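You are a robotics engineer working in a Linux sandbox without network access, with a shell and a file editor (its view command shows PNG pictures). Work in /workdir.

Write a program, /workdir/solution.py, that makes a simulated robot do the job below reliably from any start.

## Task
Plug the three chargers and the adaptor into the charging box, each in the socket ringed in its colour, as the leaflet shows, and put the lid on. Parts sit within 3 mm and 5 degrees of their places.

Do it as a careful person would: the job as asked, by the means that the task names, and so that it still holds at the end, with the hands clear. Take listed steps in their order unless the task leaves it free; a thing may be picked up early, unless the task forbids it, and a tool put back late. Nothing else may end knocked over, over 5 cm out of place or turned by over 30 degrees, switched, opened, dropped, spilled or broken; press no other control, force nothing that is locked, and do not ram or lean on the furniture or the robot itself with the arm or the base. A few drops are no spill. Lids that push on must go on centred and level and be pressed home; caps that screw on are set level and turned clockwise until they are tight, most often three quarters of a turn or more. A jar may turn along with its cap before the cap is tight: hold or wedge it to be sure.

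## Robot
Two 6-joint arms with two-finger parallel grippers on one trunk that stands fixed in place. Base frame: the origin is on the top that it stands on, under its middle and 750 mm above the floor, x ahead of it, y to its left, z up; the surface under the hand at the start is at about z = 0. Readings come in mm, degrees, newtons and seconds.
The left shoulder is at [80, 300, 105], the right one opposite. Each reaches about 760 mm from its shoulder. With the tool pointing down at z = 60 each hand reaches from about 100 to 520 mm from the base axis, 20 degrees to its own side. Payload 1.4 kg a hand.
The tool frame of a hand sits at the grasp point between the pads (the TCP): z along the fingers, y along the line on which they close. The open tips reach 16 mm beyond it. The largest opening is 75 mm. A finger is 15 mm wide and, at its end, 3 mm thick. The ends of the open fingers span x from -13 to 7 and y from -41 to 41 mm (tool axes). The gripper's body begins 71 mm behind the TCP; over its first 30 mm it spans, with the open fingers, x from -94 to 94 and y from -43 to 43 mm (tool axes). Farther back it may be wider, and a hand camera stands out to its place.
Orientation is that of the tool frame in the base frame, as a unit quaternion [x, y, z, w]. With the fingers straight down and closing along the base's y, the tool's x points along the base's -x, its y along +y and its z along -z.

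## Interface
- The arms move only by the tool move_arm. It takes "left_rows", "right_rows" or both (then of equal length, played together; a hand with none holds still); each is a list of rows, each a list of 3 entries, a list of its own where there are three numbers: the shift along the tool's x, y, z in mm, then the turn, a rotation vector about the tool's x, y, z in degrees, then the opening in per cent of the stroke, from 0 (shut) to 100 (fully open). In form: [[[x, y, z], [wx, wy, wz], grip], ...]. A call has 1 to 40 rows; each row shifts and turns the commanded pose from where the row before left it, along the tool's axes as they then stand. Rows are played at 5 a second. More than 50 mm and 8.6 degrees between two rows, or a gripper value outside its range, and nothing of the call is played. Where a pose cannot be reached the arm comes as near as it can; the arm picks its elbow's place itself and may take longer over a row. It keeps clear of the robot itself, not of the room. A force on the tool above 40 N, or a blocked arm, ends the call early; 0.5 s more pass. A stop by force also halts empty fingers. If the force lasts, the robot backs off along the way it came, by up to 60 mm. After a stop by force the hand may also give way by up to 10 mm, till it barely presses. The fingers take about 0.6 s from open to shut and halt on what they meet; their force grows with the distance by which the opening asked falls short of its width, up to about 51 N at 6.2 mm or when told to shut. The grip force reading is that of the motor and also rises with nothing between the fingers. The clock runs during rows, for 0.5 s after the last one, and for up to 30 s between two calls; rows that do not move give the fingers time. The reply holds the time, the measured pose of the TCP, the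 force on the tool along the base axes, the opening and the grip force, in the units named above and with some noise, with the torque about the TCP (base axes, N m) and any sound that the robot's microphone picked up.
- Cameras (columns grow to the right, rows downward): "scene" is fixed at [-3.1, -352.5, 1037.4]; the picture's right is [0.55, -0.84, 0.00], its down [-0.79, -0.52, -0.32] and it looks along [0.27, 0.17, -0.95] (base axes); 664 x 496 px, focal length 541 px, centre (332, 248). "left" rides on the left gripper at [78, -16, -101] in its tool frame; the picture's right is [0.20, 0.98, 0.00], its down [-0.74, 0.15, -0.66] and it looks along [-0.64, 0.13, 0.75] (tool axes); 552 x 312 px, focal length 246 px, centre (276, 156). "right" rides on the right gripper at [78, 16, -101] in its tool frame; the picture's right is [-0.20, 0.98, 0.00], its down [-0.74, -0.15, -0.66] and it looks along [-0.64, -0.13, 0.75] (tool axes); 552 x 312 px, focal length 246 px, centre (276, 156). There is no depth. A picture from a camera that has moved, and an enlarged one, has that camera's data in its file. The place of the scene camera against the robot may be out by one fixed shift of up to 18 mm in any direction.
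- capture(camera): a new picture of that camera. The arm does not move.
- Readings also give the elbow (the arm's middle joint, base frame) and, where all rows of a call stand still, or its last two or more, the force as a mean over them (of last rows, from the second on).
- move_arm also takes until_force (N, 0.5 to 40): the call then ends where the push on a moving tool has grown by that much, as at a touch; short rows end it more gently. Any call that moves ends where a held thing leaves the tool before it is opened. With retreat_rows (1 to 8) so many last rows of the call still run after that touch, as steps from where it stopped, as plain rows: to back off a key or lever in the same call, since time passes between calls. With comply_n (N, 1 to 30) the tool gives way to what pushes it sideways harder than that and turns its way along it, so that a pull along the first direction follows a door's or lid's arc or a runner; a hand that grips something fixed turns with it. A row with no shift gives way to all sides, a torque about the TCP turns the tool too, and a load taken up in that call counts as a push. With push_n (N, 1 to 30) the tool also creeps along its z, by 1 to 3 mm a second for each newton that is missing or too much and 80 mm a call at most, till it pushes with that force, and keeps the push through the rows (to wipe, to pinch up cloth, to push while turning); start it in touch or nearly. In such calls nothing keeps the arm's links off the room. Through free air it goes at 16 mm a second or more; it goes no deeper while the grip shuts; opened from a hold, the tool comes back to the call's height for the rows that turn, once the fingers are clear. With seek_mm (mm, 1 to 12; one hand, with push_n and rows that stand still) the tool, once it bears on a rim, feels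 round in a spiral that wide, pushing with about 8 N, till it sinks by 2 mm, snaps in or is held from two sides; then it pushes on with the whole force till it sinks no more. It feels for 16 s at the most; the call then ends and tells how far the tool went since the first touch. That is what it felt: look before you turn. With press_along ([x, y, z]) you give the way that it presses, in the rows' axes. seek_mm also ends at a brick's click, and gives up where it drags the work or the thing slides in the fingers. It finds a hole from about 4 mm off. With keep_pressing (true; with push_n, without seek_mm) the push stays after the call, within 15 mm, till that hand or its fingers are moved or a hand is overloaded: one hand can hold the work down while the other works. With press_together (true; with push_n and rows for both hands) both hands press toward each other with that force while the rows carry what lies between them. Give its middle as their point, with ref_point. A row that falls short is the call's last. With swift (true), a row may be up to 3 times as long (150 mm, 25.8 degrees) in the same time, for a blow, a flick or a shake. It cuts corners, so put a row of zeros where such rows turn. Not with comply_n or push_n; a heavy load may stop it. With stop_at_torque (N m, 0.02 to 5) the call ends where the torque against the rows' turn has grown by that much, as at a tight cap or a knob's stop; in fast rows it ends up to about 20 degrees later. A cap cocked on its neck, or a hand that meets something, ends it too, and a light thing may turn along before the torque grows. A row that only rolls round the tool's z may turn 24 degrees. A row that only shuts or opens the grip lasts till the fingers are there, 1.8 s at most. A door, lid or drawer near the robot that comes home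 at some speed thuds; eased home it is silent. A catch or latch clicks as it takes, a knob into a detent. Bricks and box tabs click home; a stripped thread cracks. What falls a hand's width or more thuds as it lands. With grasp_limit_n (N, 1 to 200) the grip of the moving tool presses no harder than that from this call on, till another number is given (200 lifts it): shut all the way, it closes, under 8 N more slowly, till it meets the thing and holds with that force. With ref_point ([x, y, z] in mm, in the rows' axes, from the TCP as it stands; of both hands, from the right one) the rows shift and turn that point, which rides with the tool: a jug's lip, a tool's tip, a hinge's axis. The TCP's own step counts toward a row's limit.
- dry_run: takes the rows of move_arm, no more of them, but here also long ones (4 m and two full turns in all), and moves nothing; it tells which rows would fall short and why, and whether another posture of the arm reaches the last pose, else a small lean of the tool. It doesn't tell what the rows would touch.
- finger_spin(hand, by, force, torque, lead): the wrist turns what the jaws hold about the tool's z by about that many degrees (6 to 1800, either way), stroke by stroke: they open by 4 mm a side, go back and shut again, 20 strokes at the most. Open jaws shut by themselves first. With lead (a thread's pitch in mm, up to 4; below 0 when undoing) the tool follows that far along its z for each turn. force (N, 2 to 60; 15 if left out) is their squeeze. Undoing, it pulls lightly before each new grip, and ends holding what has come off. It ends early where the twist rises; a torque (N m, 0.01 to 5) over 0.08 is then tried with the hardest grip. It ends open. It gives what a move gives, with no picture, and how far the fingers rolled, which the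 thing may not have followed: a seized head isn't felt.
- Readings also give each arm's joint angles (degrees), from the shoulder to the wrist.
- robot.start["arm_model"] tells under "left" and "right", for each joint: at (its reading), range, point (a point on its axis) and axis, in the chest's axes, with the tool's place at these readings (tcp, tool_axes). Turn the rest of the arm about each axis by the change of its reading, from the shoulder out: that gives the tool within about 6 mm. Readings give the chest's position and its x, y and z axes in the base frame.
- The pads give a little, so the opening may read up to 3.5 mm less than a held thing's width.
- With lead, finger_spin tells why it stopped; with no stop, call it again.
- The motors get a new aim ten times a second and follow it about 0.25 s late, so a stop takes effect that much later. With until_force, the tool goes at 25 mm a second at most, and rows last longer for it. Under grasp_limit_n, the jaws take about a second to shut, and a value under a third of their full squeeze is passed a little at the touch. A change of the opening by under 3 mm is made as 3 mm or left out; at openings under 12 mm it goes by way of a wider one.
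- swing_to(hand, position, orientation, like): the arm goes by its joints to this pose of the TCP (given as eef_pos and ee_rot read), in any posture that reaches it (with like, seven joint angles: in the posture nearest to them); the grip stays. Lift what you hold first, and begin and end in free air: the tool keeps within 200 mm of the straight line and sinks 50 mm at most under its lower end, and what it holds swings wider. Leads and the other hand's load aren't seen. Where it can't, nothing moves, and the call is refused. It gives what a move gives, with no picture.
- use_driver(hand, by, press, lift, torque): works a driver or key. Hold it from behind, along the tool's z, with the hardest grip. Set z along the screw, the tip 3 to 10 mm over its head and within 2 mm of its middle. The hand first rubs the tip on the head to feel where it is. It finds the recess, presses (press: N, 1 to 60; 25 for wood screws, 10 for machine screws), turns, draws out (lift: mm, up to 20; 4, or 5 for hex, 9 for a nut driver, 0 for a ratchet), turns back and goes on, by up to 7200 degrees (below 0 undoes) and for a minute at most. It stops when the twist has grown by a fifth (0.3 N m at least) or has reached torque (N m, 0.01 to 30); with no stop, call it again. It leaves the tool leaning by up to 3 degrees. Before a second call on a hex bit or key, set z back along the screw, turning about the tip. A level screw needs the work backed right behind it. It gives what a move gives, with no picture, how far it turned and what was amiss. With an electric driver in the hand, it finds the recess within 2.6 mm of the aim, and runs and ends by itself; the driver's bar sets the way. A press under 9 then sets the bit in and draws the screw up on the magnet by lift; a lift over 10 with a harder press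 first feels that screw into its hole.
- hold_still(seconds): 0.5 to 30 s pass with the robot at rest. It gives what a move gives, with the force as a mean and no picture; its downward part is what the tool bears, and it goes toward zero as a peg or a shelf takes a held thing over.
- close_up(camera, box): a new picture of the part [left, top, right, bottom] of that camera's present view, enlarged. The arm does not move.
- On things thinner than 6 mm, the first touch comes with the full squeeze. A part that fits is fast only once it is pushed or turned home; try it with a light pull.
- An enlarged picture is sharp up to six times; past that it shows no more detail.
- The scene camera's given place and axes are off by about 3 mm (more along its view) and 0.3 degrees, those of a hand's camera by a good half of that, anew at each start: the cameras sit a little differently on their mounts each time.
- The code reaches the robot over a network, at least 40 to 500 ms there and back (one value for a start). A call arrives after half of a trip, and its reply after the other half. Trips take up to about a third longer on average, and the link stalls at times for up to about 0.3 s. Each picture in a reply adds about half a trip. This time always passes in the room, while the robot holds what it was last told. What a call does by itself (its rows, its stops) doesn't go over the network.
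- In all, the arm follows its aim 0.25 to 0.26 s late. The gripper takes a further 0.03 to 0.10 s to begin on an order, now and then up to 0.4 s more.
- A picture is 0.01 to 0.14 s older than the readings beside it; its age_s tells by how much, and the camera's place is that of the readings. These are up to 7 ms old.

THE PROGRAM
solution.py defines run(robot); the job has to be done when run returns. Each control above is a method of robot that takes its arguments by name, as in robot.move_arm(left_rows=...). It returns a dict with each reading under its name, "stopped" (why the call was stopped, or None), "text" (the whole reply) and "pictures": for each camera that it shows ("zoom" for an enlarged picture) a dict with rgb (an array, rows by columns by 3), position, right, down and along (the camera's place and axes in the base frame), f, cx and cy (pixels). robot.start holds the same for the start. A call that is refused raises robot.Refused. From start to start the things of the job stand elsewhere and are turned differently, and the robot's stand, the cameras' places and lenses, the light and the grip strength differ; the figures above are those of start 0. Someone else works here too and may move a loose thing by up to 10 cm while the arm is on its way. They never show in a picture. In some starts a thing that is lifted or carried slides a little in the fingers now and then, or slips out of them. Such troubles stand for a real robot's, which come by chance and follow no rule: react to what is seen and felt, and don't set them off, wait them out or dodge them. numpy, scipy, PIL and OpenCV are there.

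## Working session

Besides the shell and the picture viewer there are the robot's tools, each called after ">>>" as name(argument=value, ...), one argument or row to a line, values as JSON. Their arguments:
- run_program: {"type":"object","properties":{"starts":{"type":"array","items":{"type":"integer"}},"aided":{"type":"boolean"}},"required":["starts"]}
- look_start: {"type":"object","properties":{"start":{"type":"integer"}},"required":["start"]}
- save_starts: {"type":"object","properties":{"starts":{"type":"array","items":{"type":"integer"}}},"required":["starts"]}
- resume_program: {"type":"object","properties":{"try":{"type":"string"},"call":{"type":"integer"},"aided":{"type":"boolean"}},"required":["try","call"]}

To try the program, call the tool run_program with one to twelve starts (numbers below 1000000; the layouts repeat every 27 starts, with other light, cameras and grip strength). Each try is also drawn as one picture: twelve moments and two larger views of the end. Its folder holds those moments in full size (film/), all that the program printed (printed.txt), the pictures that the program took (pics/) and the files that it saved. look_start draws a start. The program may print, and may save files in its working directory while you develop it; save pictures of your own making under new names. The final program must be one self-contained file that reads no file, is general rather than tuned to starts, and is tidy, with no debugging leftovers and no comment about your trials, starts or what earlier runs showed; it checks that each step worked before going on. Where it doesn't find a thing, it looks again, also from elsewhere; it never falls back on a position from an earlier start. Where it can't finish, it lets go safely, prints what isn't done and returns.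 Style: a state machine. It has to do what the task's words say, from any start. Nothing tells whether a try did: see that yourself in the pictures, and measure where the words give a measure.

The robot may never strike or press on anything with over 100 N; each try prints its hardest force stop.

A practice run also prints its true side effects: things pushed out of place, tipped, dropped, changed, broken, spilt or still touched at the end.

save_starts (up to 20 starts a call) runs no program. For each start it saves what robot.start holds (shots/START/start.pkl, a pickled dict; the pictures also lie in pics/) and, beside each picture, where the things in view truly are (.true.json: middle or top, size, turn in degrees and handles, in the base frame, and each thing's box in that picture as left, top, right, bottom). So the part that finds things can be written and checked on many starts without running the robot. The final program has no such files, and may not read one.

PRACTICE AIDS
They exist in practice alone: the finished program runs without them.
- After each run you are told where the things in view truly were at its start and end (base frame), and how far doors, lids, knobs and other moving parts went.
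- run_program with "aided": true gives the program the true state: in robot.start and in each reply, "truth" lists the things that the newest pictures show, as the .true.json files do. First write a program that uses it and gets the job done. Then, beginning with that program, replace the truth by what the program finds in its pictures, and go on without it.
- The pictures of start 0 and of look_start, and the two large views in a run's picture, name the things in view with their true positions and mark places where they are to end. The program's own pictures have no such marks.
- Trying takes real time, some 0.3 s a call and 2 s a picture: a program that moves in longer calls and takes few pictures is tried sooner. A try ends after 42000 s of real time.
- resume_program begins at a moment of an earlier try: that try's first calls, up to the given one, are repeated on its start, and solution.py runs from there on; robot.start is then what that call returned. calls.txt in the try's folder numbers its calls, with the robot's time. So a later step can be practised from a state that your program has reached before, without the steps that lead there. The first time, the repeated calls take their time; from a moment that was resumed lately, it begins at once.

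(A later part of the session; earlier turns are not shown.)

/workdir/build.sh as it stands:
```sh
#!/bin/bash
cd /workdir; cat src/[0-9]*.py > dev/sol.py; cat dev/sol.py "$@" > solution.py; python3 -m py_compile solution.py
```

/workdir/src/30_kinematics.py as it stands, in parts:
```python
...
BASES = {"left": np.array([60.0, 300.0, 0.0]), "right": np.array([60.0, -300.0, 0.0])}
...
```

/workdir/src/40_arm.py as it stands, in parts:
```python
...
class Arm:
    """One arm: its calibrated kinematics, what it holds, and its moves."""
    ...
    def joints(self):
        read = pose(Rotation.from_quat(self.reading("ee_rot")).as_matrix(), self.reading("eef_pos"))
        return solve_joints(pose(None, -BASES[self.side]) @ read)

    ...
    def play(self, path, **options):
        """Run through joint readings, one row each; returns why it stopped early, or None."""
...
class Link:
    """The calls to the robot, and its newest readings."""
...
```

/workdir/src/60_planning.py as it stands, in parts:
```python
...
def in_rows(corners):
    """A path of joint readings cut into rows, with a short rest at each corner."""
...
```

```bash
cd /workdir; for f in dev/boxfit.py dev/vis.py dev/truth.py dev/fake.py dev/plantest.py dev/why.py dev/mont.py dev/exp2.py dev/summ.py; do echo "### $f"; cat $f; done; ls runs runs/006_start4 runs/008_start7 shots/0 shots/0/pics view | head -150
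```

```text
### dev/boxfit.py
from vis import *
SY=[88,36,-16,-68]; ZS=33
def box_edges(zs=ZS,dy=0,pitch=52,ro=21,ri=16.2,rh=3,rim=True):
    P=[];N=[];S=[]
    for k in range(4):
        y=88+dy-k*pitch
        for c,r,n,s in [(0,ro,48,1),(0,ri,40,-1),(9.5,rh,10,1),(-9.5,rh,10,1)]:
            a=np.linspace(0,2*np.pi,n,endpoint=False); d=np.c_[np.cos(a),np.sin(a),0*a]
            P.append(d*r+[0,y+c,zs]); N.append(d); S+= [s]*n
    if rim:
      for sx in (-1,1):
        for x in (55,):
            t=np.linspace(-125,125,40); P.append(np.c_[0*t+sx*x,t,0*t+82]); N.append(np.tile([sx,0,0],(40,1))); S+=[-1]*40
        t=np.r_[np.linspace(-50,-16,8),np.linspace(16,50,8)]; P.append(np.c_[t,0*t+sx*130,0*t+82]); N.append(np.tile([0,sx,0],(16,1))); S+=[-1]*16
    return np.vstack(P),np.vstack(N),np.array(S)
def sample(img,uv): 
    uv=(uv-0.5).astype(np.float32); return cv2.remap(img,uv[...,0],uv[...,1],cv2.INTER_LINEAR,borderMode=cv2.BORDER_REPLICATE)
def search(p,g,C,P,N,S,L):
    u=proj(p,P,C); Tn=np.cross(N,[0,0,1]); t=proj(p,P+.1*Tn,C)-u; n=np.c_[-t[:,1],t[:,0]]; n/=np.linalg.norm(n,axis=1)[:,None]
    n*=np.sign(((proj(p,P+.1*N,C)-u)*n).sum(1))[:,None]
    o=np.arange(-L-.5,L+.51,.25); v=sample(g,u[:,None]+o[None,:,None]*n[:,None])
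    d=(v[:,4:]-v[:,:-4])*S[:,None]; o=o[2:-2]
    k=np.clip((d*np.exp(-.5*(o/L)**2)).argmax(1),1,len(o)-2); i=np.arange(len(k))
    a,b,c=d[i,k-1],d[i,k],d[i,k+1]; off=o[k]+.25*np.clip((a-c)/(2*(a-2*b+c)-1e-9),-1,1)
    h,w=g.shape; ok=(b>5)&(u[:,0]>3)&(u[:,0]<w-3)&(u[:,1]>3)&(u[:,1]<h-3)
    return u+off[:,None]*n,n,ok
def move(C,x,piv): 
    R=rodr(x[3:]); return pose(R,piv+x[:3]-R@piv)@C
def fit(p,C,B,model,Ls=(8,6,4,3,2,2,1.5,1.5)):
    g=cv2.GaussianBlur(p['rgb'].astype(np.float32).min(2),(0,0),.7); P,N,S=model; P=P+B
    for L in Ls:
        e,n,ok=search(p,g,C,P,N,S,L)
        for it in range(4):
            f=lambda x:((proj(p,P,move(C,x,B))-e)*n).sum(1)
            r=f(np.zeros(6)); Jm=np.array([(f(np.eye(6)[i]*1e-4)-r)/1e-4 for i in range(6)]).T
            w=ok/(1+(r/(L/4))**2)**2
            x=-np.linalg.solve(Jm.T@(Jm*w[:,None])+np.diag([.01]*3+[100]*3),Jm.T@(w*r)); C=move(C,x,B)
    return C,(ok&(np.abs(r)<.6)),r,(e,n)
def coarse(p,C,B):
    im=rectify(p,B+[0,0,ZS],[0,1,0],[1,0,0],(-190,190),(-90,90),1,C,grid=0).astype(np.float32); best=(-1,)
    for sc in (.88,.94,1,1.06,1.12):
        for a in range(-8,9,2):
            Y,X=np.meshgrid(np.arange(-130,130.),np.arange(-45,45.)); c,s=np.cos(np.radians(a)),np.sin(np.radians(a)); y=(c*Y+s*X)/sc; x=(-s*Y+c*X)/sc
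            t=np.full(y.shape+(3,),230,np.float32)
            for yy,col in zip(SY,[(220,140,85),(60,60,60),(200,180,235),(155,148,140)]):
                r=np.hypot(x,y-yy); t[(r>16.2)&(r<21)]=col; t[np.hypot(x,np.abs(y-yy)-9.5)<3]=30
            hp=lambda i:cv2.GaussianBlur(i,(0,0),1.5)-cv2.GaussianBlur(i,(0,0),5)
            m=cv2.matchTemplate(np.clip(hp(im),-25,25),hp(t),cv2.TM_CCORR); _,v,_,l=cv2.minMaxLoc(m); v/=sc
            if v>best[0]: best=(v,sc,a,l)
    v,sc,a,l=best; c,s=np.cos(np.radians(a)),np.sin(np.radians(a))
    P=np.array([[x,y,ZS] for x in (-25,25) for y in (-90,0,110)],float)
    Q=np.c_[sc*(s*P[:,1]+c*P[:,0])+l[1]-45,sc*(c*P[:,1]-s*P[:,0])+l[0]-60,P[:,2]]
    U=proj(p,Q+B,C)
    from scipy.optimize import least_squares
    r=least_squares(lambda x:np.r_[(proj(p,P+B,move(C,x,C[:3,3]))-U).ravel(),x[:3]/10,x[3:]/.06],np.zeros(6))
    return move(C,r.x,C[:3,3])
if __name__=='__main__':
    log=pickle.load(open('runs/006_start4/log.pkl','rb')); B=np.array([270,80,0.]); M=box_edges(); out=[]
    for e in log:
        if e[0] not in('left','right'): continue
        side,r,p,Tc=e; C0=campose(p); C,ok,res,_=fit(p,coarse(p,C0,B),B,M)
        T=rd(r,side); Tt=C@np.linalg.inv(C0)@T
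        out.append((side,r,p,Tc,C,ok.sum()))
        print(side[0],ok.sum(),np.degrees(rq(r,side)).round(0),'tcp',(Tt[:3,3]-T[:3,3]).round(1),'rot',np.degrees(rlog(Tt[:3,:3]@T[:3,:3].T)).round(1),'cmd',(T[:3,3]-Tc[:3,3]).round(1))
    pickle.dump(out,open('dev/cal4.pkl','wb'))
### dev/vis.py
import sys; sys.path.insert(0,'/workdir/dev')
from kin import *
np.set_printoptions(precision=2,suppress=True,linewidth=170)
def campose(p): return pose(Rot.from_matrix(np.c_[p['right'],p['down'],p['along']]).as_matrix(),p['position'])
def proj(p,P,C=None):
    C=campose(p) if C is None else C
    d=(np.asarray(P,float)-C[:3,3])@C[:3,:3]
    return np.stack([p['cx']+p['f']*d[...,0]/d[...,2],p['cy']+p['f']*d[...,1]/d[...,2]],-1)
def rectify(p,o,a,b,ar,br,sc,C=None,grid=10,gain=1):
    A,B=np.meshgrid(np.arange(ar[0],ar[1],1/sc),np.arange(br[0],br[1],1/sc))
    uv=proj(p,np.array(o)+A[...,None]*np.array(a)+B[...,None]*np.array(b),C).astype(np.float32)-0.5
    im=cv2.remap(np.ascontiguousarray(p['rgb'][:,:,::-1]),uv[...,0],uv[...,1],cv2.INTER_CUBIC)
    im=np.clip(im*float(gain),0,255).astype(np.uint8)
    ov=im.copy()
    if grid:
      for v in range(int(np.ceil(ar[0]/grid))*grid,int(ar[1]),grid):
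        x=int((v-ar[0])*sc); cv2.line(ov,(x,0),(x,ov.shape[0]),(0,255,255) if v else (0,0,255),1); cv2.putText(im,str(v),(x+1,10),0,.33,(0,0,255),1); cv2.putText(ov,str(v),(x+1,10),0,.33,(0,0,255),1)
      for v in range(int(np.ceil(br[0]/grid))*grid,int(br[1]),grid):
        y=int((v-br[0])*sc); cv2.line(ov,(0,y),(ov.shape[1],y),(0,255,255) if v else (0,0,255),1); cv2.putText(im,str(v),(1,y-1),0,.33,(0,0,255),1); cv2.putText(ov,str(v),(1,y-1),0,.33,(0,0,255),1)
    return cv2.addWeighted(im,.7,ov,.3,0)
### dev/truth.py
import json,numpy as np
from sol import *
NAMES={'blue':'blue charger','black':'black charger','pink':'pink charger','grey':'grey adaptor'}
def index_truth(lst,th=None):
    th={} if th is None else th
    for t in lst:
        n=t['name']
        if n=='leaflet': n='leaflet0' if ('leaflet0' not in th or t['centre'][1]<=th['leaflet0']['centre'][1]) else 'leaflet1'
        th[n]=t
    return th
def load_truth(s):
    th={}
    for c in ['scene','left','right']: index_truth(json.load(open(f'/workdir/shots/{s}/pics/000_{c}.true.json'))['things'],th)
    if 'leaflet0' in th and th['leaflet0']['centre'][1]>th['charging box']['centre'][1]+300: del th['leaflet0']
    return th
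def plug_truth(p,t):
    return pose(None,t['centre'])@turn('z',t['yaw'])@turn('x',t['tilt'])@shift(-p.middle[0],0,-(p.size[2]-19)/2)
def set_world(w,th):
    for thing,n,d in ((w.box,'charging box',90),(w.holder,'charger holder',90),(w.lid,'charging box lid',0)):
        if n in th: thing.pose=standing(*th[n]['centre'][:2],th[n]['yaw']+d)
    for p in w.plugs:
        if NAMES[p.name] in th: p.pose=plug_truth(p,th[NAMES[p.name]])
### dev/fake.py
import sys,json,pickle,time; sys.path.insert(0,'/workdir/dev')
import sol; from sol import *
np.set_printoptions(precision=1,suppress=True,linewidth=170)
from truth import *
class FakeTable:
    def __init__(s): pass
    def room(s,p,slope):
        far=np.where(p[...,1]>s.leaf[1]-210-40,s.leaf[0]-100,700)
        return np.minimum((far+slope*p[...,2]-p[...,0])*.92,p[...,1]-(s.box[1]-600))
    def bare_spots(s,r): return np.array([(x,y) for x in range(0,600,20) for y in range(int(s.box[1])-500,int(s.box[1])+300,20)],float)
sol.TableMap=FakeTable
class FL:
    def __init__(s,st): s.readings=dict(st)
def setq(arm,q):
    T=pose(None,BASES[arm.side])@link_frames(q)[3]; arm.link.readings[arm.side+'_eef_pos']=T[:3,3]; arm.link.readings[arm.side+'_ee_rot']=Rotation.from_matrix(T[:3,:3]).as_quat()
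def tilt(T): return round(math.degrees(math.atan2(T[2,0],-T[2,2])))
def setup(s):
    st=pickle.load(open(f'/workdir/shots/{s}/start.pkl','rb')); link=FL(st); arms={a:Arm(link,a) for a in BASES}; w=World(arms)
    th=load_truth(s); set_world(w,th); w.table.box=th['charging box']['centre']; w.table.leaf=th.get('leaflet0',{'centre':[w.table.box[0]+320,w.table.box[1]+50]})['centre']
    for a,sg in (('left',1),('right',-1)): setq(arms[a],np.radians([35*sg,-30,30,80,0,0]))
    return w,arms
### dev/plantest.py
from fake import *
for s in map(int,sys.argv[1:]):
    w,arms=setup(s)
    out=f'{s} by{w.table.box[1]:.0f}:'; t0=time.time()
    for p in w.plugs:
        if p.pose is None: continue
        out+=f' |{p.name[:3]}'
        for k in range(5):
            r=Regrasps(w,p,list(arms.values()),False); c,arm,g=r.first_grasp()
            if c>11: r=Regrasps(w,p,list(arms.values()),True); c,arm,g=r.first_grasp()
            if not np.isfinite(c): out+=' NONE'; p.pose=w.socket(p); break
            c2,stn=r.next_station(arm,g)
            out+=(f'({c:.0f})' if k==0 else '')+f" {arm.side[0].upper()}{'W' if g.width==p.size[0] else 'T'}{tilt(p.pose@g.frame)}>{stn.kind[0]}{tilt(stn.pose@g.frame)}"; p.pose=stn.pose
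            if stn.kind=='socket': break
    print(out,f'{time.time()-t0:.0f}s',flush=True)
### dev/why.py
from fake import *
import cv2
cells=[]
for s,n in [(2,'black'),(8,'pink'),(12,'blue'),(15,'black'),(15,'pink'),(17,'pink'),(20,'pink'),(21,'black'),(24,'pink'),(25,'blue'),(25,'pink')]:
    w,arms=setup(s); p=[p for p in w.plugs if p.name==n][0]
    for o in w.plugs[:w.plugs.index(p)]: o.pose=w.socket(o)
    G=plug_grasps(p); best=[]
    for arm in arms.values():
        T=p.pose@np.array([g.frame for g in G]); q=arm.solve(T); m=np.minimum(joint_margin(q),joint_margin(arm.solve(shift(z=35)@T)))
        for k in np.flatnonzero((m>1)&(np.abs(T[:,2,1])<.4)&(T[:,2,2]<-.6)):
            r,h=w.room(arm,q[k],G[k].opening(5),[p])
            P,R=arm.balls(q[k],G[k].opening(5)); D=np.array([b.distance(P[0,:-6])-R[:-6] for b in w.solids([p])]); i,j=np.unravel_index(D.argmin(),D.shape)
            best.append((round(min(r[0],h[0]),1),arm.side,tilt(T[k]),round(m[k]),round(D.min(),1),'blk',w.solids([p])[i].frame[:3,3].round().tolist(),'ball',carry(inverse(T[k]),P[0,j]).round().tolist()))
    print(s,n,max(best) if best else None)
    im=np.full((330,330,3),255,np.uint8); c=p.centre()
    for b in w.solids():
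        uv=((c[:2]-b.corners()[:,:2])[:,::-1]*1.1+165).astype(np.int32); cv2.polylines(im,[cv2.convexHull(uv)],True,(0,0,0))
    cv2.putText(im,f'{s} {n}',(5,15),0,.5,(0,0,255)); cells.append(im)
cells.append(cells[0]*0)
cv2.imwrite('/workdir/view/a.png',np.vstack([np.hstack(cells[i:i+4]) for i in (0,4,8)]))
### dev/mont.py
import sys,cv2,numpy as np
out=sys.argv[1]; ncol=int(sys.argv[2]); sc=float(sys.argv[3]); fs=sys.argv[4:]
ims=[cv2.imread(f) for f in fs]
h=max(i.shape[0] for i in ims); w=max(i.shape[1] for i in ims)
cells=[]
for f,i in zip(fs,ims):
    c=np.zeros((h,w,3),np.uint8); c[:i.shape[0],:i.shape[1]]=i
    c=cv2.resize(c,None,fx=sc,fy=sc,interpolation=cv2.INTER_AREA if sc<1 else cv2.INTER_CUBIC)
    cv2.putText(c,f.split('/')[-1][:-4],(4,14),0,0.5,(0,0,255),1); cells.append(c)
while len(cells)%ncol: cells.append(np.zeros_like(cells[0]))
cv2.imwrite(out,np.vstack([np.hstack(cells[i:i+ncol]) for i in range(0,len(cells),ncol)]))
### dev/exp2.py
def run(robot):
    s=robot.start; K={a:Kin(s,a) for a in ['left','right']}; last=[s]; log=[]
    def go(side,T):
        q=K[side].ik(T,rq(last[0],side))
        if q is None: print('no ik',side,T[:3,3]); return False
        like=np.zeros(7); like[J]=np.degrees(q)
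        try: r=robot.swing_to(hand=side,position=T[:3,3].tolist(),orientation=Rot.from_matrix(T[:3,:3]).as_quat().tolist(),like=like.tolist())
        except robot.Refused as e: print('refused',e); return False
        last[0]=r; return True
    def zoom(cam,name,P,half,p=None):
        p=p or s['pictures']['scene']; d=np.array(P)-p['position']; u=p['cx']+p['f']*d@p['right']/(d@p['along']); v=p['cy']+p['f']*d@p['down']/(d@p['along']); h=half*p['f']/(d@p['along'])
        r=robot.close_up(camera=cam,box=[max(0,int(u-h*1.33)),max(0,int(v-h)),int(u+h*1.33),int(v+h)]); z=r['pictures']['zoom']
        log.append((name,last[0],z)); cv2.imwrite(name+'.png',z['rgb'][:,:,::-1])
    th={t['name']:t for t in s['truth']}
    L=np.array(th['charging box lid']['centre']); H=np.array(th['charger holder']['centre'])
    zoom('scene','s_lid',L,130); zoom('scene','s_handle',L,50)
    go('left',pose(DOWN,[300,500,130]))
    go('right',pose(Rz(80)@Ry(-58)@DOWN,[400,220,200]))
    for nm,z in [('a',120),('b',50)]:
      if go('right',pose(Rz(80)@Ry(-58)@DOWN,[400,220,z])):
        p=robot.capture(camera='right')['pictures']['right']; log.append(('l_full'+nm,last[0],p)); cv2.imwrite('l_full'+nm+'.png',p['rgb'][:,:,::-1])
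    zoom('right','l_side',[L[0]+110,L[1]-70,8],25,p)
    go('right',pose(Rz(80)@Ry(-58)@DOWN,[400,220,200]))
    go('right',pose(Ry(-20)@DOWN,[H[0]-20,H[1],150]))
    for nm,T in [('a',pose(DOWN,[H[0]-60,H[1],90])),('b',pose(Ry(-35)@DOWN,[H[0]-120,H[1]-16,70]))]:
      if go('right',T):
        p=robot.capture(camera='right')['pictures']['right']; log.append(('h_full'+nm,last[0],p)); cv2.imwrite('h_full'+nm+'.png',p['rgb'][:,:,::-1])
        zoom('right','h_end'+nm,[H[0]-135,H[1],14],35,p)
    pickle.dump(log,open('log.pkl','wb'))
### dev/summ.py
import json,pickle,sys
for s in range(int(sys.argv[1]),int(sys.argv[2])):
    th={}
    for c in ['scene','left','right']:
        for t in json.load(open(f'shots/{s}/pics/000_{c}.true.json'))['things']:
            th[(t['name'],tuple(t['centre']))]=t
    print('== start',s)
    oth=[]
    for t in sorted(th.values(),key=lambda t:t['name']):
        n=t['name']
        if ('charg' in n or 'adaptor' in n) and 'cord' not in n and 'plug' not in n:
            print('  ',n,[int(v) for v in t['centre']],[int(v) for v in t['size']],t['yaw'],t['tilt'])
        elif 'cord' not in n and 'plug' not in n: oth.append(f"{n}@{int(t['centre'][0])},{int(t['centre'][1])}")
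    print('   other:',', '.join(oth))
runs:
003_start4
004_start4
005_start4
006_start4
007_start3
008_start7

runs/006_start4:
calls.txt
film
film.png
g_prof.png
g_prof_shut.png
g_prof_tip.png
g_prof_tipshut.png
log.pkl
pics
printed.txt
solution.py

runs/008_start7:
calls.txt
film
film.png
h_enda.png
h_endb.png
h_fulla.png
h_fullb.png
l_fulla.png
l_fullb.png
l_side.png
log.pkl
pics
printed.txt
s_handle.png
s_lid.png
solution.py

shots/0:
pics
start.pkl

shots/0/pics:
000_left.json
000_left.png
000_left.true.json
000_right.json
000_right.png
000_right.true.json
000_scene.json
000_scene.png
000_scene.true.json

view:
a.png
b.png
r1.png
r2.png
scenes0.png
scenes1.png
scenes2.png
```

View /workdir/start0/pics/000_scene.png

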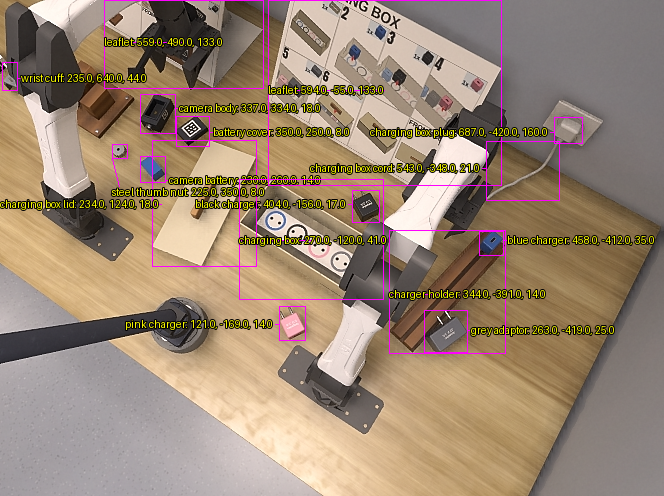

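```bash
cd /workdir; ls runs/006_start4/pics | head -8; ls runs/007_start3; python3 dev/mont.py view/a.png 3 0.8 $(ls runs/006_start4/pics/*right.png | sed -n '2p;6p;11p') runs/008_start7/h_fulla.png runs/008_start7/l_fulla.png shots/3/pics/000_right.png; cat shots/3/pics/000_right.json; head -c 900 shots/3/pics/000_right.true.json
```

```text
000_left.json
000_left.png
000_right.json
000_right.png
000_scene.json
000_scene.png
002_zoom.json
002_zoom.png
calls.txt
film
film.png
pics
printed.txt
s_handle.png
s_lid.png
solution.py
{"position": [321.4, -281.2, 225.5], "right": [0.2058, 0.9786, -0.0031], "down": [0.7605, -0.158, 0.6298], "along": [0.6157, -0.132, -0.7768], "f": 246.3, "cx": 276.0, "cy": 156.0, "age_s": 0.122}{"time_s": 0.0, "things": [{"name": "blue charger", "centre": [430.0, 115.0, 13.0], "size": [34.0, 26.0, 53.0], "yaw": 88.0, "tilt": 90, "foot_top_z": [0.0, 26.0]}, {"name": "black charger", "centre": [242.0, -283.0, 17.0], "size": [40.0, 34.0, 61.0], "yaw": -171.0, "tilt": 90, "foot_top_z": [0.0, 34.0]}, {"name": "pink charger", "centre": [127.0, 18.0, 14.0], "size": [36.0, 28.0, 57.0], "yaw": 114.0, "tilt": 90, "foot_top_z": [0.0, 28.0]}, {"name": "grey adaptor", "centre": [160.0, -203.0, 23.0], "size": [66.0, 40.0, 55.0], "yaw": 24.0, "tilt": 95, "foot_top_z": [0.0, 47.0]}, {"name": "charging box lid", "centre": [268.0, 319.0, 18.0], "size": [262.0, 112.0, 35.0], "yaw": 12.0, "tilt": 0, "foot_top_z": [0.0, 35.0]}, {"name": "battery cover", "centre": [350.0, 450.0, 8.0], "size": [40.0, 56.0, 16.0], "yaw": -105.0, "tilt": 0, "foot_top_z": [0.0, 16.0]}, {"name": "charger holder", "centre
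```

View /workdir/view/a.png

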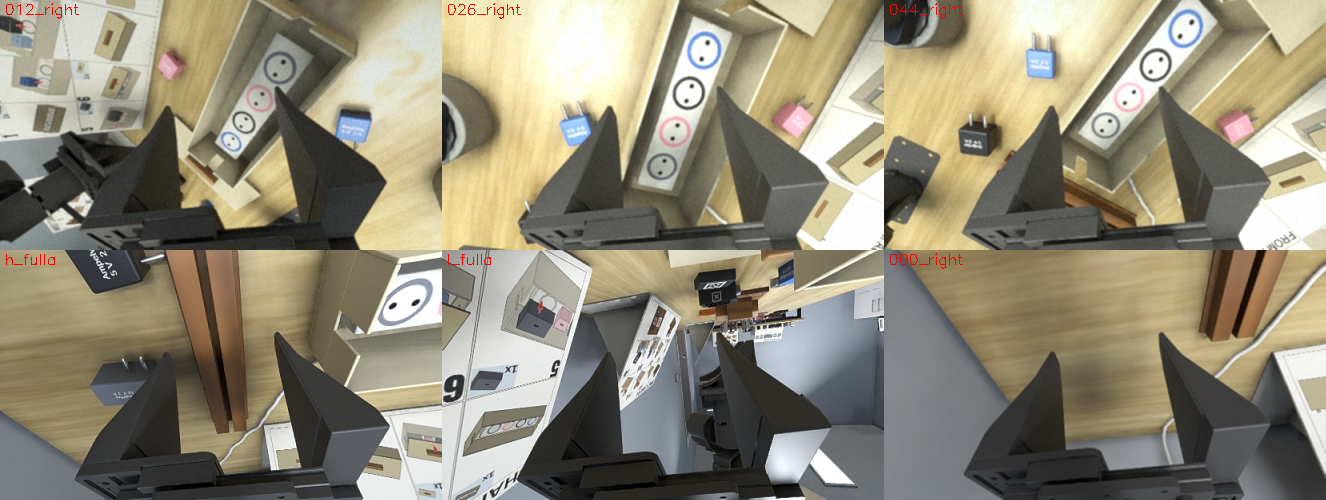

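```bash
cd /workdir
python3 - <<'E'
import json,collections
H=collections.defaultdict(list)
for s in range(27):
    for c in ['scene','left','right']:
        for t in json.load(open(f'shots/{s}/pics/000_{c}.true.json'))['things']:
            H[t['name']].append((t['foot_top_z'][1] if 'foot_top_z' in t else -1,t['centre'][0],t['centre'][1],s,t.get('tilt')))
for n,v in H.items(): print(n,len(v),'top',max(a[0] for a in v),'x',min(a[1] for a in v),max(a[1] for a in v),'y',min(a[2] for a in v),max(a[2] for a in v), sorted({(a[3],a[4]) for a in v if a[4]!=90}) if n.endswith('charger') or 'adaptor' in n else '')
E
cat > dev/exp3.py <<'E'

class TableMap: pass
def run(robot):
    import pickle
    link=Link(robot); arms={s:Arm(link,s) for s in BASES}; log=[]
    def shot(tag,cam,box=None):
        r=robot.capture(camera=cam) if box is None else robot.close_up(camera=cam,box=box)
        p=dict(r['pictures'][cam if box is None else 'zoom'])
        log.append(dict(tag=tag,cam=cam,pic=p,truth=r.get('truth'),readings={k:v for k,v in link.readings.items() if k not in('pictures','text','truth')})); return p,r.get('truth')
    for k,yaws in enumerate(((45,-20),(-30,40))):
        for arm,yaw in zip(arms.values(),yaws):
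            q=np.radians([yaw,-10,8,86,0,0]); mid=np.r_[arm.joints()[0],q[1:]]
            st=arm.play(in_rows([arm.joints(),mid,q] if k==0 else [arm.joints(),q]))
            if st: print('stopped',st)
        p,truth=shot(f'full{k}','scene')
        for a in arms: shot(f'hand{k}',a)
        for t in truth:
            n=t['name']
            if n.endswith('charger') or 'adaptor' in n or (k==0 and n in('charging box','charger holder','charging box lid','camera battery','battery cover')):
                half=170 if 'charging' in n or 'holder' in n else 75
                d=np.array(t['centre'])-p['position']; z=d@p['along']; u=p['cx']+p['f']*(d@p['right'])/z; v=p['cy']+p['f']*(d@p['down'])/z; h=half*p['f']/z
                b=[max(0,int(u-h*1.33)),max(0,int(v-h)),min(664,int(u+h*1.33)),min(496,int(v+h))]
                if b[2]-b[0]>10 and b[3]-b[1]>10: shot(n,'scene',b)
    pickle.dump(log,open('log.pkl','wb'))
E
./build.sh dev/exp3.py
```

```text
blue charger 81 top 61.0 x 87.0 458.0 y -638.0 144.0 [(0, 0), (1, 0), (5, 0), (16, 0), (22, 0)]
black charger 81 top 39.0 x 29.0 425.0 y -599.0 168.0 []
pink charger 78 top 65.0 x 1.0 448.0 y -591.0 163.0 [(5, 0), (21, 0)]
grey adaptor 78 top 63.0 x 48.0 440.0 y -668.0 107.0 [(0, 102), (3, 95), (14, 100), (16, 0)]
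charging box lid 81 top 35.0 x 217.0 338.0 y -181.0 341.0 
camera body 81 top 35.0 x 287.0 337.0 y 34.0 534.0 
battery cover 81 top 16.0 x 300.0 350.0 y -50.0 450.0 
charger holder 81 top 27.0 x 218.0 344.0 y -655.0 -128.0 
charging box cord 81 top -1 x 493.0 543.0 y -648.0 -148.0 
camera battery 57 top 27.0 x 180.0 230.0 y -40.0 460.0 
steel thumb nut 57 top 15.0 x 175.0 225.0 y 50.0 550.0 
charging box 81 top 82.0 x 220.0 270.0 y -420.0 80.0 
leaflet 159 top 265.0 x 509.0 603.0 y -385.0 690.0 
charging box plug 54 top 180.0 x 637.0 687.0 y -620.0 -220.0 
wrist cuff 18 top 88.0 x 185.0 235.0 y 340.0 640.0 
camera bracket 30 top 17.0 x 306.0 356.0 y 388.0 688.0 
```

>>> run_program(
  starts=[0,1,2],
  aided=true,
)

```text
start 0: the program ran to its end; ended at 15 s after 23 calls; force stops 0; side effects: none; picture: runs/009_start0/film.png
truly, at the start (base frame, mm): blue charger middle [458.0, -412.0, 35.0], turned 169.0 degrees; black charger middle [404.0, -156.0, 17.0], turned -29.0 degrees; pink charger middle [121.0, -169.0, 14.0], turned -29.0 degrees; grey adaptor middle [263.0, -419.0, 25.0], turned -22.0 degrees; charging box lid middle [234.0, 124.0, 18.0], turned 11.0 degrees; camera body middle [337.0, 334.0, 18.0], turned -78.0 degrees; battery cover middle [350.0, 250.0, 8.0], turned -105.0 degrees; charger holder middle [344.0, -391.0, 14.0], turned -101.0 degrees; charging box cord middle [543.0, -348.0, 21.0]; camera battery middle [230.0, 260.0, 14.0], turned -15.0 degrees; steel thumb nut middle [225.0, 350.0, 8.0], turned 90.0 degrees; charging box middle [270.0, -120.0, 41.0], turned -90.0 degrees; leaflet middle [559.0, 490.0, 133.0], turned -90.0 degrees; leaflet middle [594.0, -55.0, 133.0], turned -91.0 degrees; charging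 box plug middle [687.0, -420.0, 160.0], turned -90.0 degrees; wrist cuff middle [235.0, 640.0, 44.0], turned -82.0 degrees
truly, at the end (base frame, mm): blue charger middle [458.0, -412.0, 35.0], turned 169.0 degrees; black charger middle [404.0, -156.0, 17.0], turned -29.0 degrees; pink charger middle [121.0, -169.0, 14.0], turned -29.0 degrees; grey adaptor middle [263.0, -419.0, 25.0], turned -22.0 degrees; charging box lid middle [234.0, 124.0, 18.0], turned 11.0 degrees; camera battery middle [230.0, 260.0, 14.0], turned -15.0 degrees; charging box middle [270.0, -120.0, 41.0], turned -90.0 degrees; battery cover middle [350.0, 250.0, 8.0], turned -105.0 degrees; steel thumb nut middle [225.0, 350.0, 8.0], turned 90.0 degrees; camera body middle [337.0, 334.0, 18.0], turned -78.0 degrees; charger holder middle [344.0, -391.0, 14.0], turned -101.0 degrees; leaflet middle [594.0, -55.0, 133.0], turned -91.0 degrees; charging box cord middle [543.0, -348.0, 21.0]; leaflet middle [559.0, 490.0, 133.0], turned -90.0 degrees

start 1: the program ran to its end; ended at 22 s after 23 calls; force stops 0; side effects: none; picture: runs/009_start1/film.png
truly, at the start (base frame, mm): blue charger middle [458.0, -254.0, 35.0], turned -174.0 degrees; black charger middle [141.0, 32.0, 17.0], turned 17.0 degrees; pink charger middle [149.0, -67.0, 14.0], turned 107.0 degrees; grey adaptor middle [381.0, 46.0, 20.0], turned -68.0 degrees; charging box lid middle [338.0, 211.0, 18.0], turned 178.0 degrees; battery cover middle [350.0, 350.0, 8.0], turned -105.0 degrees; charger holder middle [343.0, -267.0, 14.0], turned -84.0 degrees; camera body middle [337.0, 434.0, 18.0], turned -78.0 degrees; charging box cord middle [543.0, -248.0, 21.0]; camera battery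 middle [230.0, 360.0, 14.0], turned -15.0 degrees; charging box plug middle [687.0, -320.0, 160.0], turned -90.0 degrees; charging box middle [270.0, -20.0, 41.0], turned -90.0 degrees; leaflet middle [598.0, 35.0, 133.0], turned -89.0 degrees; leaflet middle [559.0, 590.0, 133.0], turned -90.0 degrees
truly, at the end (base frame, mm): blue charger middle [458.0, -254.0, 35.0], turned -174.0 degrees; black charger middle [141.0, 32.0, 17.0], turned 17.0 degrees; pink charger middle [149.0, -67.0, 14.0], turned 107.0 degrees; grey adaptor middle [381.0, 46.0, 20.0], turned -68.0 degrees; charging box lid middle [338.0, 211.0, 18.0], turned 178.0 degrees; camera battery middle [230.0, 360.0, 14.0], turned -15.0 degrees; charger holder middle [343.0, -267.0, 14.0], turned -84.0 degrees; charging box middle [270.0, -20.0, 41.0], turned -90.0 degrees; battery cover middle [350.0, 350.0, 8.0], turned -105.0 degrees; steel thumb nut middle [225.0, 450.0, 8.0], turned 90.0 degrees; camera body middle [337.0, 434.0, 18.0], turned -78.0 degrees; charging box cord middle [543.0, -248.0, 21.0]; leaflet middle [598.0, 35.0, 133.0], turned -89.0 degrees

start 2: the program ran to its end; ended at 27 s after 22 calls; force stops 0; side effects: none; picture: runs/009_start2/film.png
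truly, at the start (base frame, mm): blue charger middle [277.0, -638.0, 13.0], turned 63.0 degrees; black charger middle [156.0, -498.0, 17.0], turned -98.0 degrees; pink charger middle [1.0, -572.0, 14.0], turned -163.0 degrees; grey adaptor middle [354.0, -307.0, 20.0], turned -57.0 degrees; charging box lid middle [257.0, -83.0, 18.0], turned -7.0 degrees; leaflet middle [510.0, 290.0, 133.0], turned -90.0 degrees; leaflet middle [544.0, -280.0, 133.0], turned -90.0 degrees; charging box middle [220.0, -320.0, 41.0], turned -90.0 degrees; camera body middle [287.0, 134.0, 18.0], turned -78.0 degrees; camera bracket middle [306.0, 488.0, 9.0], turned -96.0 degrees; battery cover middle [300.0, 50.0, 8.0], turned -105.0 degrees; steel thumb nut middle [175.0, 150.0, 8.0], turned 90.0 degrees; charging box cord middle [493.0, -548.0, 21.0]; charger holder middle [264.0, -553.0, 14.0], turned -90.0 degrees; camera battery middle [180.0, 60.0, 14.0], turned -15.0 degrees
truly, at the end (base frame, mm): blue charger middle [277.0, -638.0, 13.0], turned 63.0 degrees; black charger middle [156.0, -498.0, 17.0], turned -98.0 degrees; pink charger middle [1.0, -572.0, 14.0], turned -163.0 degrees; grey adaptor middle [354.0, -307.0, 20.0], turned -57.0 degrees; charging box lid middle [257.0, -83.0, 18.0], turned -7.0 degrees; steel thumb nut middle [175.0, 150.0, 8.0], turned 90.0 degrees; camera body middle [287.0, 134.0, 18.0], turned -78.0 degrees; charging box middle [220.0, -320.0, 41.0], turned -90.0 degrees; camera battery middle [180.0, 60.0, 14.0], turned -15.0 degrees; battery cover middle [300.0, 50.0, 8.0], turned -105.0 degrees; leaflet middle [510.0, 290.0, 133.0], turned -90.0 degrees; camera bracket middle [306.0, 488.0, 9.0], turned -96.0 degrees; leaflet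 middle [544.0, -280.0, 133.0], turned -90.0 degrees; charger holder middle [264.0, -553.0, 14.0], turned -90.0 degrees
```

```bash
cd /workdir; cat > dev/showlog.py <<'E'
import sys,pickle,cv2,numpy as np
def mont(ims,ncol,w,h,out='/workdir/view/a.png',labels=None):
    cells=[]
    for k,i in enumerate(ims):
        s=min(w/i.shape[1],h/i.shape[0]); i=cv2.resize(np.ascontiguousarray(i),None,fx=s,fy=s,interpolation=cv2.INTER_AREA)
        c=np.zeros((h,w,3),np.uint8); c[:i.shape[0],:i.shape[1]]=i[:h,:w,::-1]
        if labels: cv2.putText(c,str(labels[k]),(3,12),0,.42,(0,0,255),1)
        cells.append(c)
    while len(cells)%ncol: cells.append(cells[0]*0)
    cv2.imwrite(out,np.vstack([np.hstack(cells[i:i+ncol]) for i in range(0,len(cells),ncol)]))
E
python3 - <<'E'
import sys; sys.path.insert(0,'dev'); from showlog import *
ims=[]
for s in (0,1,2):
    L=pickle.load(open(f'runs/009_start{s}/log.pkl','rb'))
    ims+=[e['pic']['rgb'] for e in L if e['tag'].startswith('full')]+[[e['pic']['rgb'] for e in L if e['tag']=='hand1'][1]]
mont(ims,3,480,360)
E
cat runs/009_start0/calls.txt | head -8; cat runs/009_start0/printed.txt
```

```text
1 3.6 s move_arm
2 6.4 s move_arm
3 6.5 s capture
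4 6.6 s capture
5 6.8 s capture
6 7.0 s close_up
7 7.1 s close_up
8 7.3 s close_up
```

View /workdir/view/a.png

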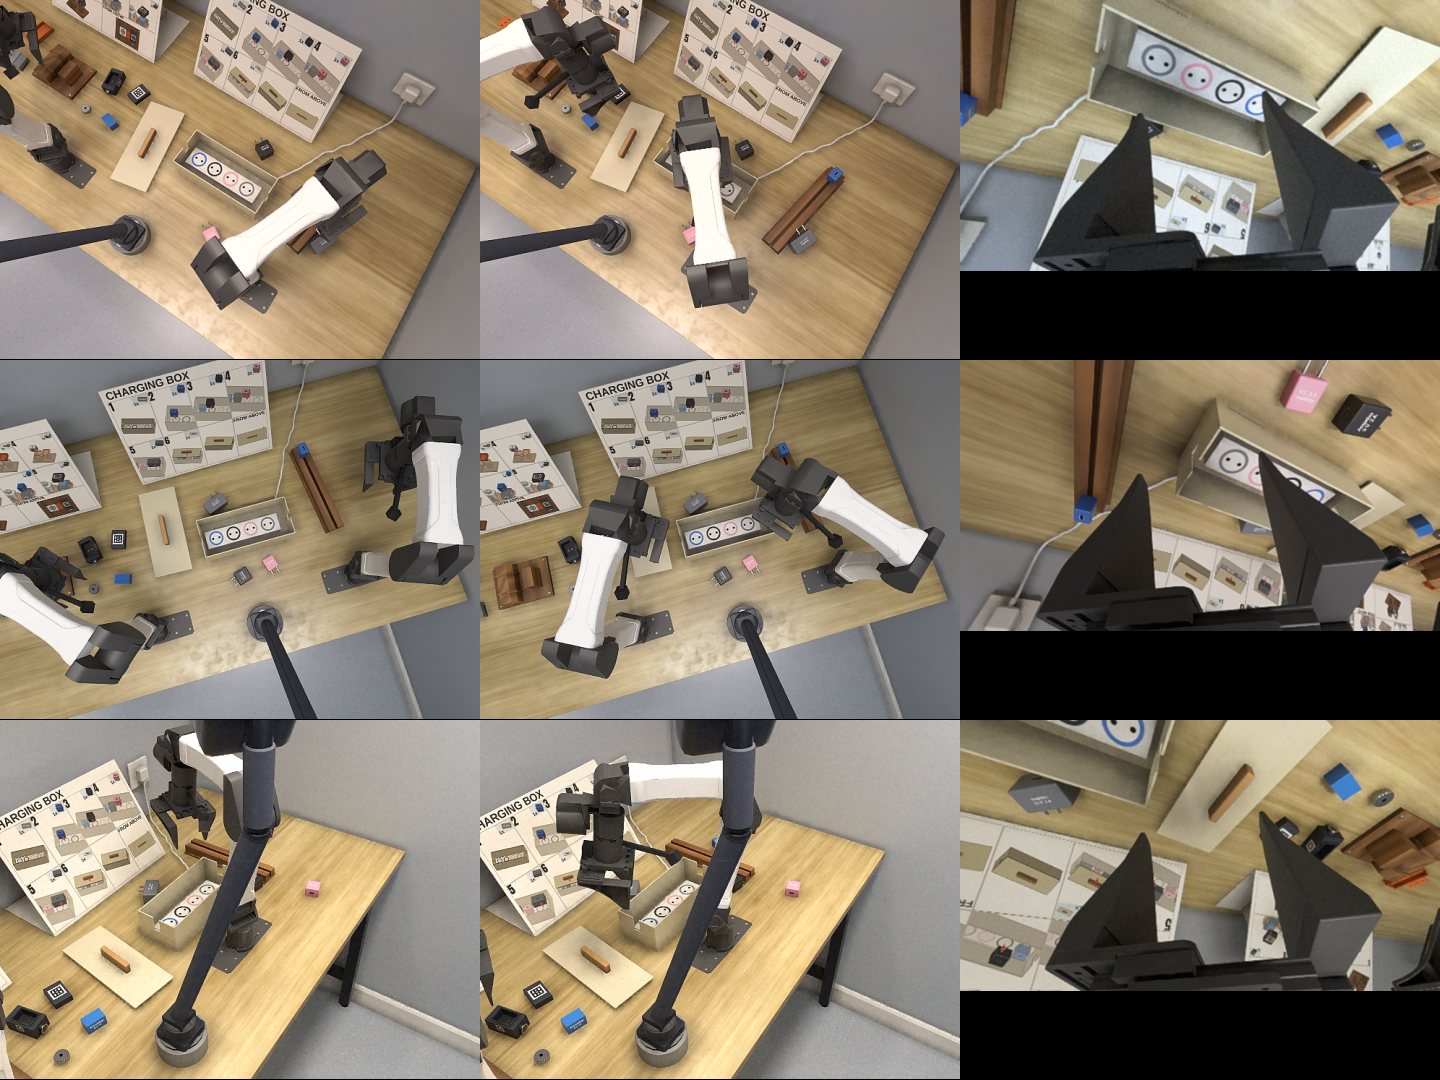

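```bash
cd /workdir; cat > dev/colstat.py <<'E'
import json,cv2,numpy as np,collections
def wood(rgb):
    L=np.log(rgb[::3,::3].reshape(-1,3)+8.0); a=L[:,0]-L[:,1]; b=(L[:,0]+L[:,1])/2-L[:,2]
    k=(b>.25)&(b<.9)&(a>0)&(a<.35)&(L[:,1]>4.2)
    return np.median(L[k],0) if k.sum()>200 else None
D=collections.defaultdict(list); Wd=[]
for s in range(40):
    for c in ['scene','left','right']:
        rgb=cv2.imread(f'shots/{s}/pics/000_{c}.png')[:,:,::-1].astype(np.float32); w=wood(rgb)
        if w is None: continue
        Wd.append([w.mean(),w[0]-w[1],(w[0]+w[1])/2-w[2]])
        for t in json.load(open(f'shots/{s}/pics/000_{c}.true.json'))['things']:
            k=[k for k in t if 'box' in k]
            if not k: continue
            l,tp,r,b=t[k[0]]; n=t['name']
            if r-l<12 or b-tp<12 or l<2 or tp<2 or r>rgb.shape[1]-2 or b>rgb.shape[0]-2: continue
            u,v,hw,hh=(l+r)/2,(tp+b)/2,(r-l)*.2,(b-tp)*.2
            L=np.median(np.log(rgb[int(v-hh):int(v+hh)+1,int(u-hw):int(u+hw)+1].reshape(-1,3)+8),0)-w
            D[n].append((L.mean(),L[0]-L[1],(L[0]+L[1])/2-L[2]))
np.set_printoptions(precision=2,suppress=True,linewidth=200)
print('wood',np.percentile(Wd,[0,10,50,90,100],axis=0).T)
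for n,v in D.items(): print(n,len(v),' '.join(str(x) for x in np.percentile(v,[15,30,50,70,85],axis=0).T))
E
python3 dev/colstat.py; python3 - <<'E'
import json
for s in range(27):
    p=json.load(open(f'/workdir/shots/{s}/pics/000_scene.json')); print(s,[round(v) for v in p['position']],round(p['f']),end=' | ')
E
```

```text
wood [[4.59 4.79 4.94 5.07 5.22]
 [0.02 0.08 0.12 0.16 0.25]
 [0.27 0.31 0.38 0.43 0.51]]
blue charger 48 [-0.4  -0.25 -0.2  -0.01  0.07] [-0.53 -0.51 -0.46 -0.42 -0.36] [-1.05 -1.03 -0.98 -0.95 -0.88]
black charger 49 [-0.95 -0.87 -0.75 -0.46 -0.28] [-0.14 -0.13 -0.12 -0.12 -0.11] [-0.44 -0.42 -0.4  -0.38 -0.37]
pink charger 43 [0.21 0.24 0.29 0.34 0.4 ] [0.16 0.18 0.21 0.24 0.25] [-0.34 -0.32 -0.31 -0.3  -0.3 ]
grey adaptor 40 [-0.27 -0.19 -0.13 -0.1  -0.06] [-0.15 -0.14 -0.14 -0.13 -0.13] [-0.47 -0.45 -0.44 -0.43 -0.43]
charging box lid 40 [0.06 0.1  0.19 0.25 0.29] [-0.07 -0.07 -0.06 -0.04  0.  ] [-0.22 -0.21 -0.19 -0.18 -0.16]
camera body 19 [-1.14 -1.09 -1.02 -0.96 -0.82] [-0.13 -0.13 -0.12 -0.11 -0.1 ] [-0.42 -0.42 -0.4  -0.39 -0.38]
battery cover 34 [-0.77 -0.67 -0.44 -0.29 -0.16] [-0.14 -0.13 -0.12 -0.11 -0.1 ] [-0.43 -0.39 -0.37 -0.36 -0.34]
charger holder 40 [-0.48 -0.41 -0.37 -0.31 -0.26] [-0.06  0.11  0.15  0.17  0.19] [-0.31 -0.04  0.06  0.1   0.13]
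charging box cord 35 [-0.28 -0.15 -0.1  -0.06  0.02] [-0.1  -0.01 -0.01 -0.    0.  ] [-0.31 -0.03 -0.01  0.    0.01]
camera battery 22 [-0.28 -0.24 -0.13 -0.07 -0.04] [-0.73 -0.69 -0.67 -0.64 -0.57] [-1.16 -1.14 -1.12 -1.08 -1.03]
steel thumb nut 23 [-0.24 -0.17 -0.06  0.12  0.19] [-0.14 -0.13 -0.12 -0.12 -0.11] [-0.44 -0.41 -0.4  -0.39 -0.38]
charging box 40 [0.09 0.22 0.3  0.4  0.42] [-0.08 -0.06 -0.04 -0.03 -0.  ] [-0.35 -0.34 -0.33 -0.31 -0.26]
charging box plug 23 [0.03 0.07 0.08 0.13 0.18] [-0.12 -0.11 -0.1  -0.1  -0.1 ] [-0.35 -0.34 -0.33 -0.32 -0.31]
wrist cuff 4 [-0.22 -0.19 -0.18 -0.17 -0.16] [-0.14 -0.14 -0.14 -0.13 -0.09] [-0.44 -0.44 -0.42 -0.38 -0.27]
leaflet 7 [-0.13  0.    0.09  0.1   0.12] [-0.09 -0.08 -0.08 -0.08 -0.07] [-0.31 -0.3  -0.3  -0.29 -0.27]
camera bracket 5 [-0.56 -0.5  -0.44 -0.43 -0.41] [0.45 0.48 0.48 0.48 0.48] [0.49 0.5  0.52 0.52 0.52]
marker block 1 [0.44 0.44 0.44 0.44 0.44] [-0.1 -0.1 -0.1 -0.1 -0.1] [-0.34 -0.34 -0.34 -0.34 -0.34]
0 [-3, -352, 1037] 541 | 1 [80, 58, 1026] 476 | 2 [-397, 400, 847] 681 | 3 [79, -88, 1010] 459 | 4 [-158, 34, 994] 681 | 5 [-19, -124, 976] 492 | 6 [-78, -130, 990] 459 | 7 [51, -113, 1010] 472 | 8 [-103, -202, 1396] 681 | 9 [-481, 673, 1005] 681 | 10 [71, -73, 1067] 583 | 11 [-91, -181, 1398] 681 | 12 [35, -38, 1061] 456 | 13 [-275, 516, 724] 529 | 14 [-147, -617, 1410] 583 | 15 [-108, 12, 979] 671 | 16 [-40, 36, 1136] 518 | 17 [12, -93, 1020] 496 | 18 [-199, -351, 1504] 681 | 19 [-4, -198, 1067] 543 | 20 [-77, 66, 1007] 615 | 21 [-16, -117, 1123] 552 | 22 [-85, -243, 1186] 491 | 23 [69, -50, 1015] 466 | 24 [-160, 346, 1390] 681 | 25 [35, 47, 1026] 661 | 26 [-272, -398, 1406] 681 | 
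```

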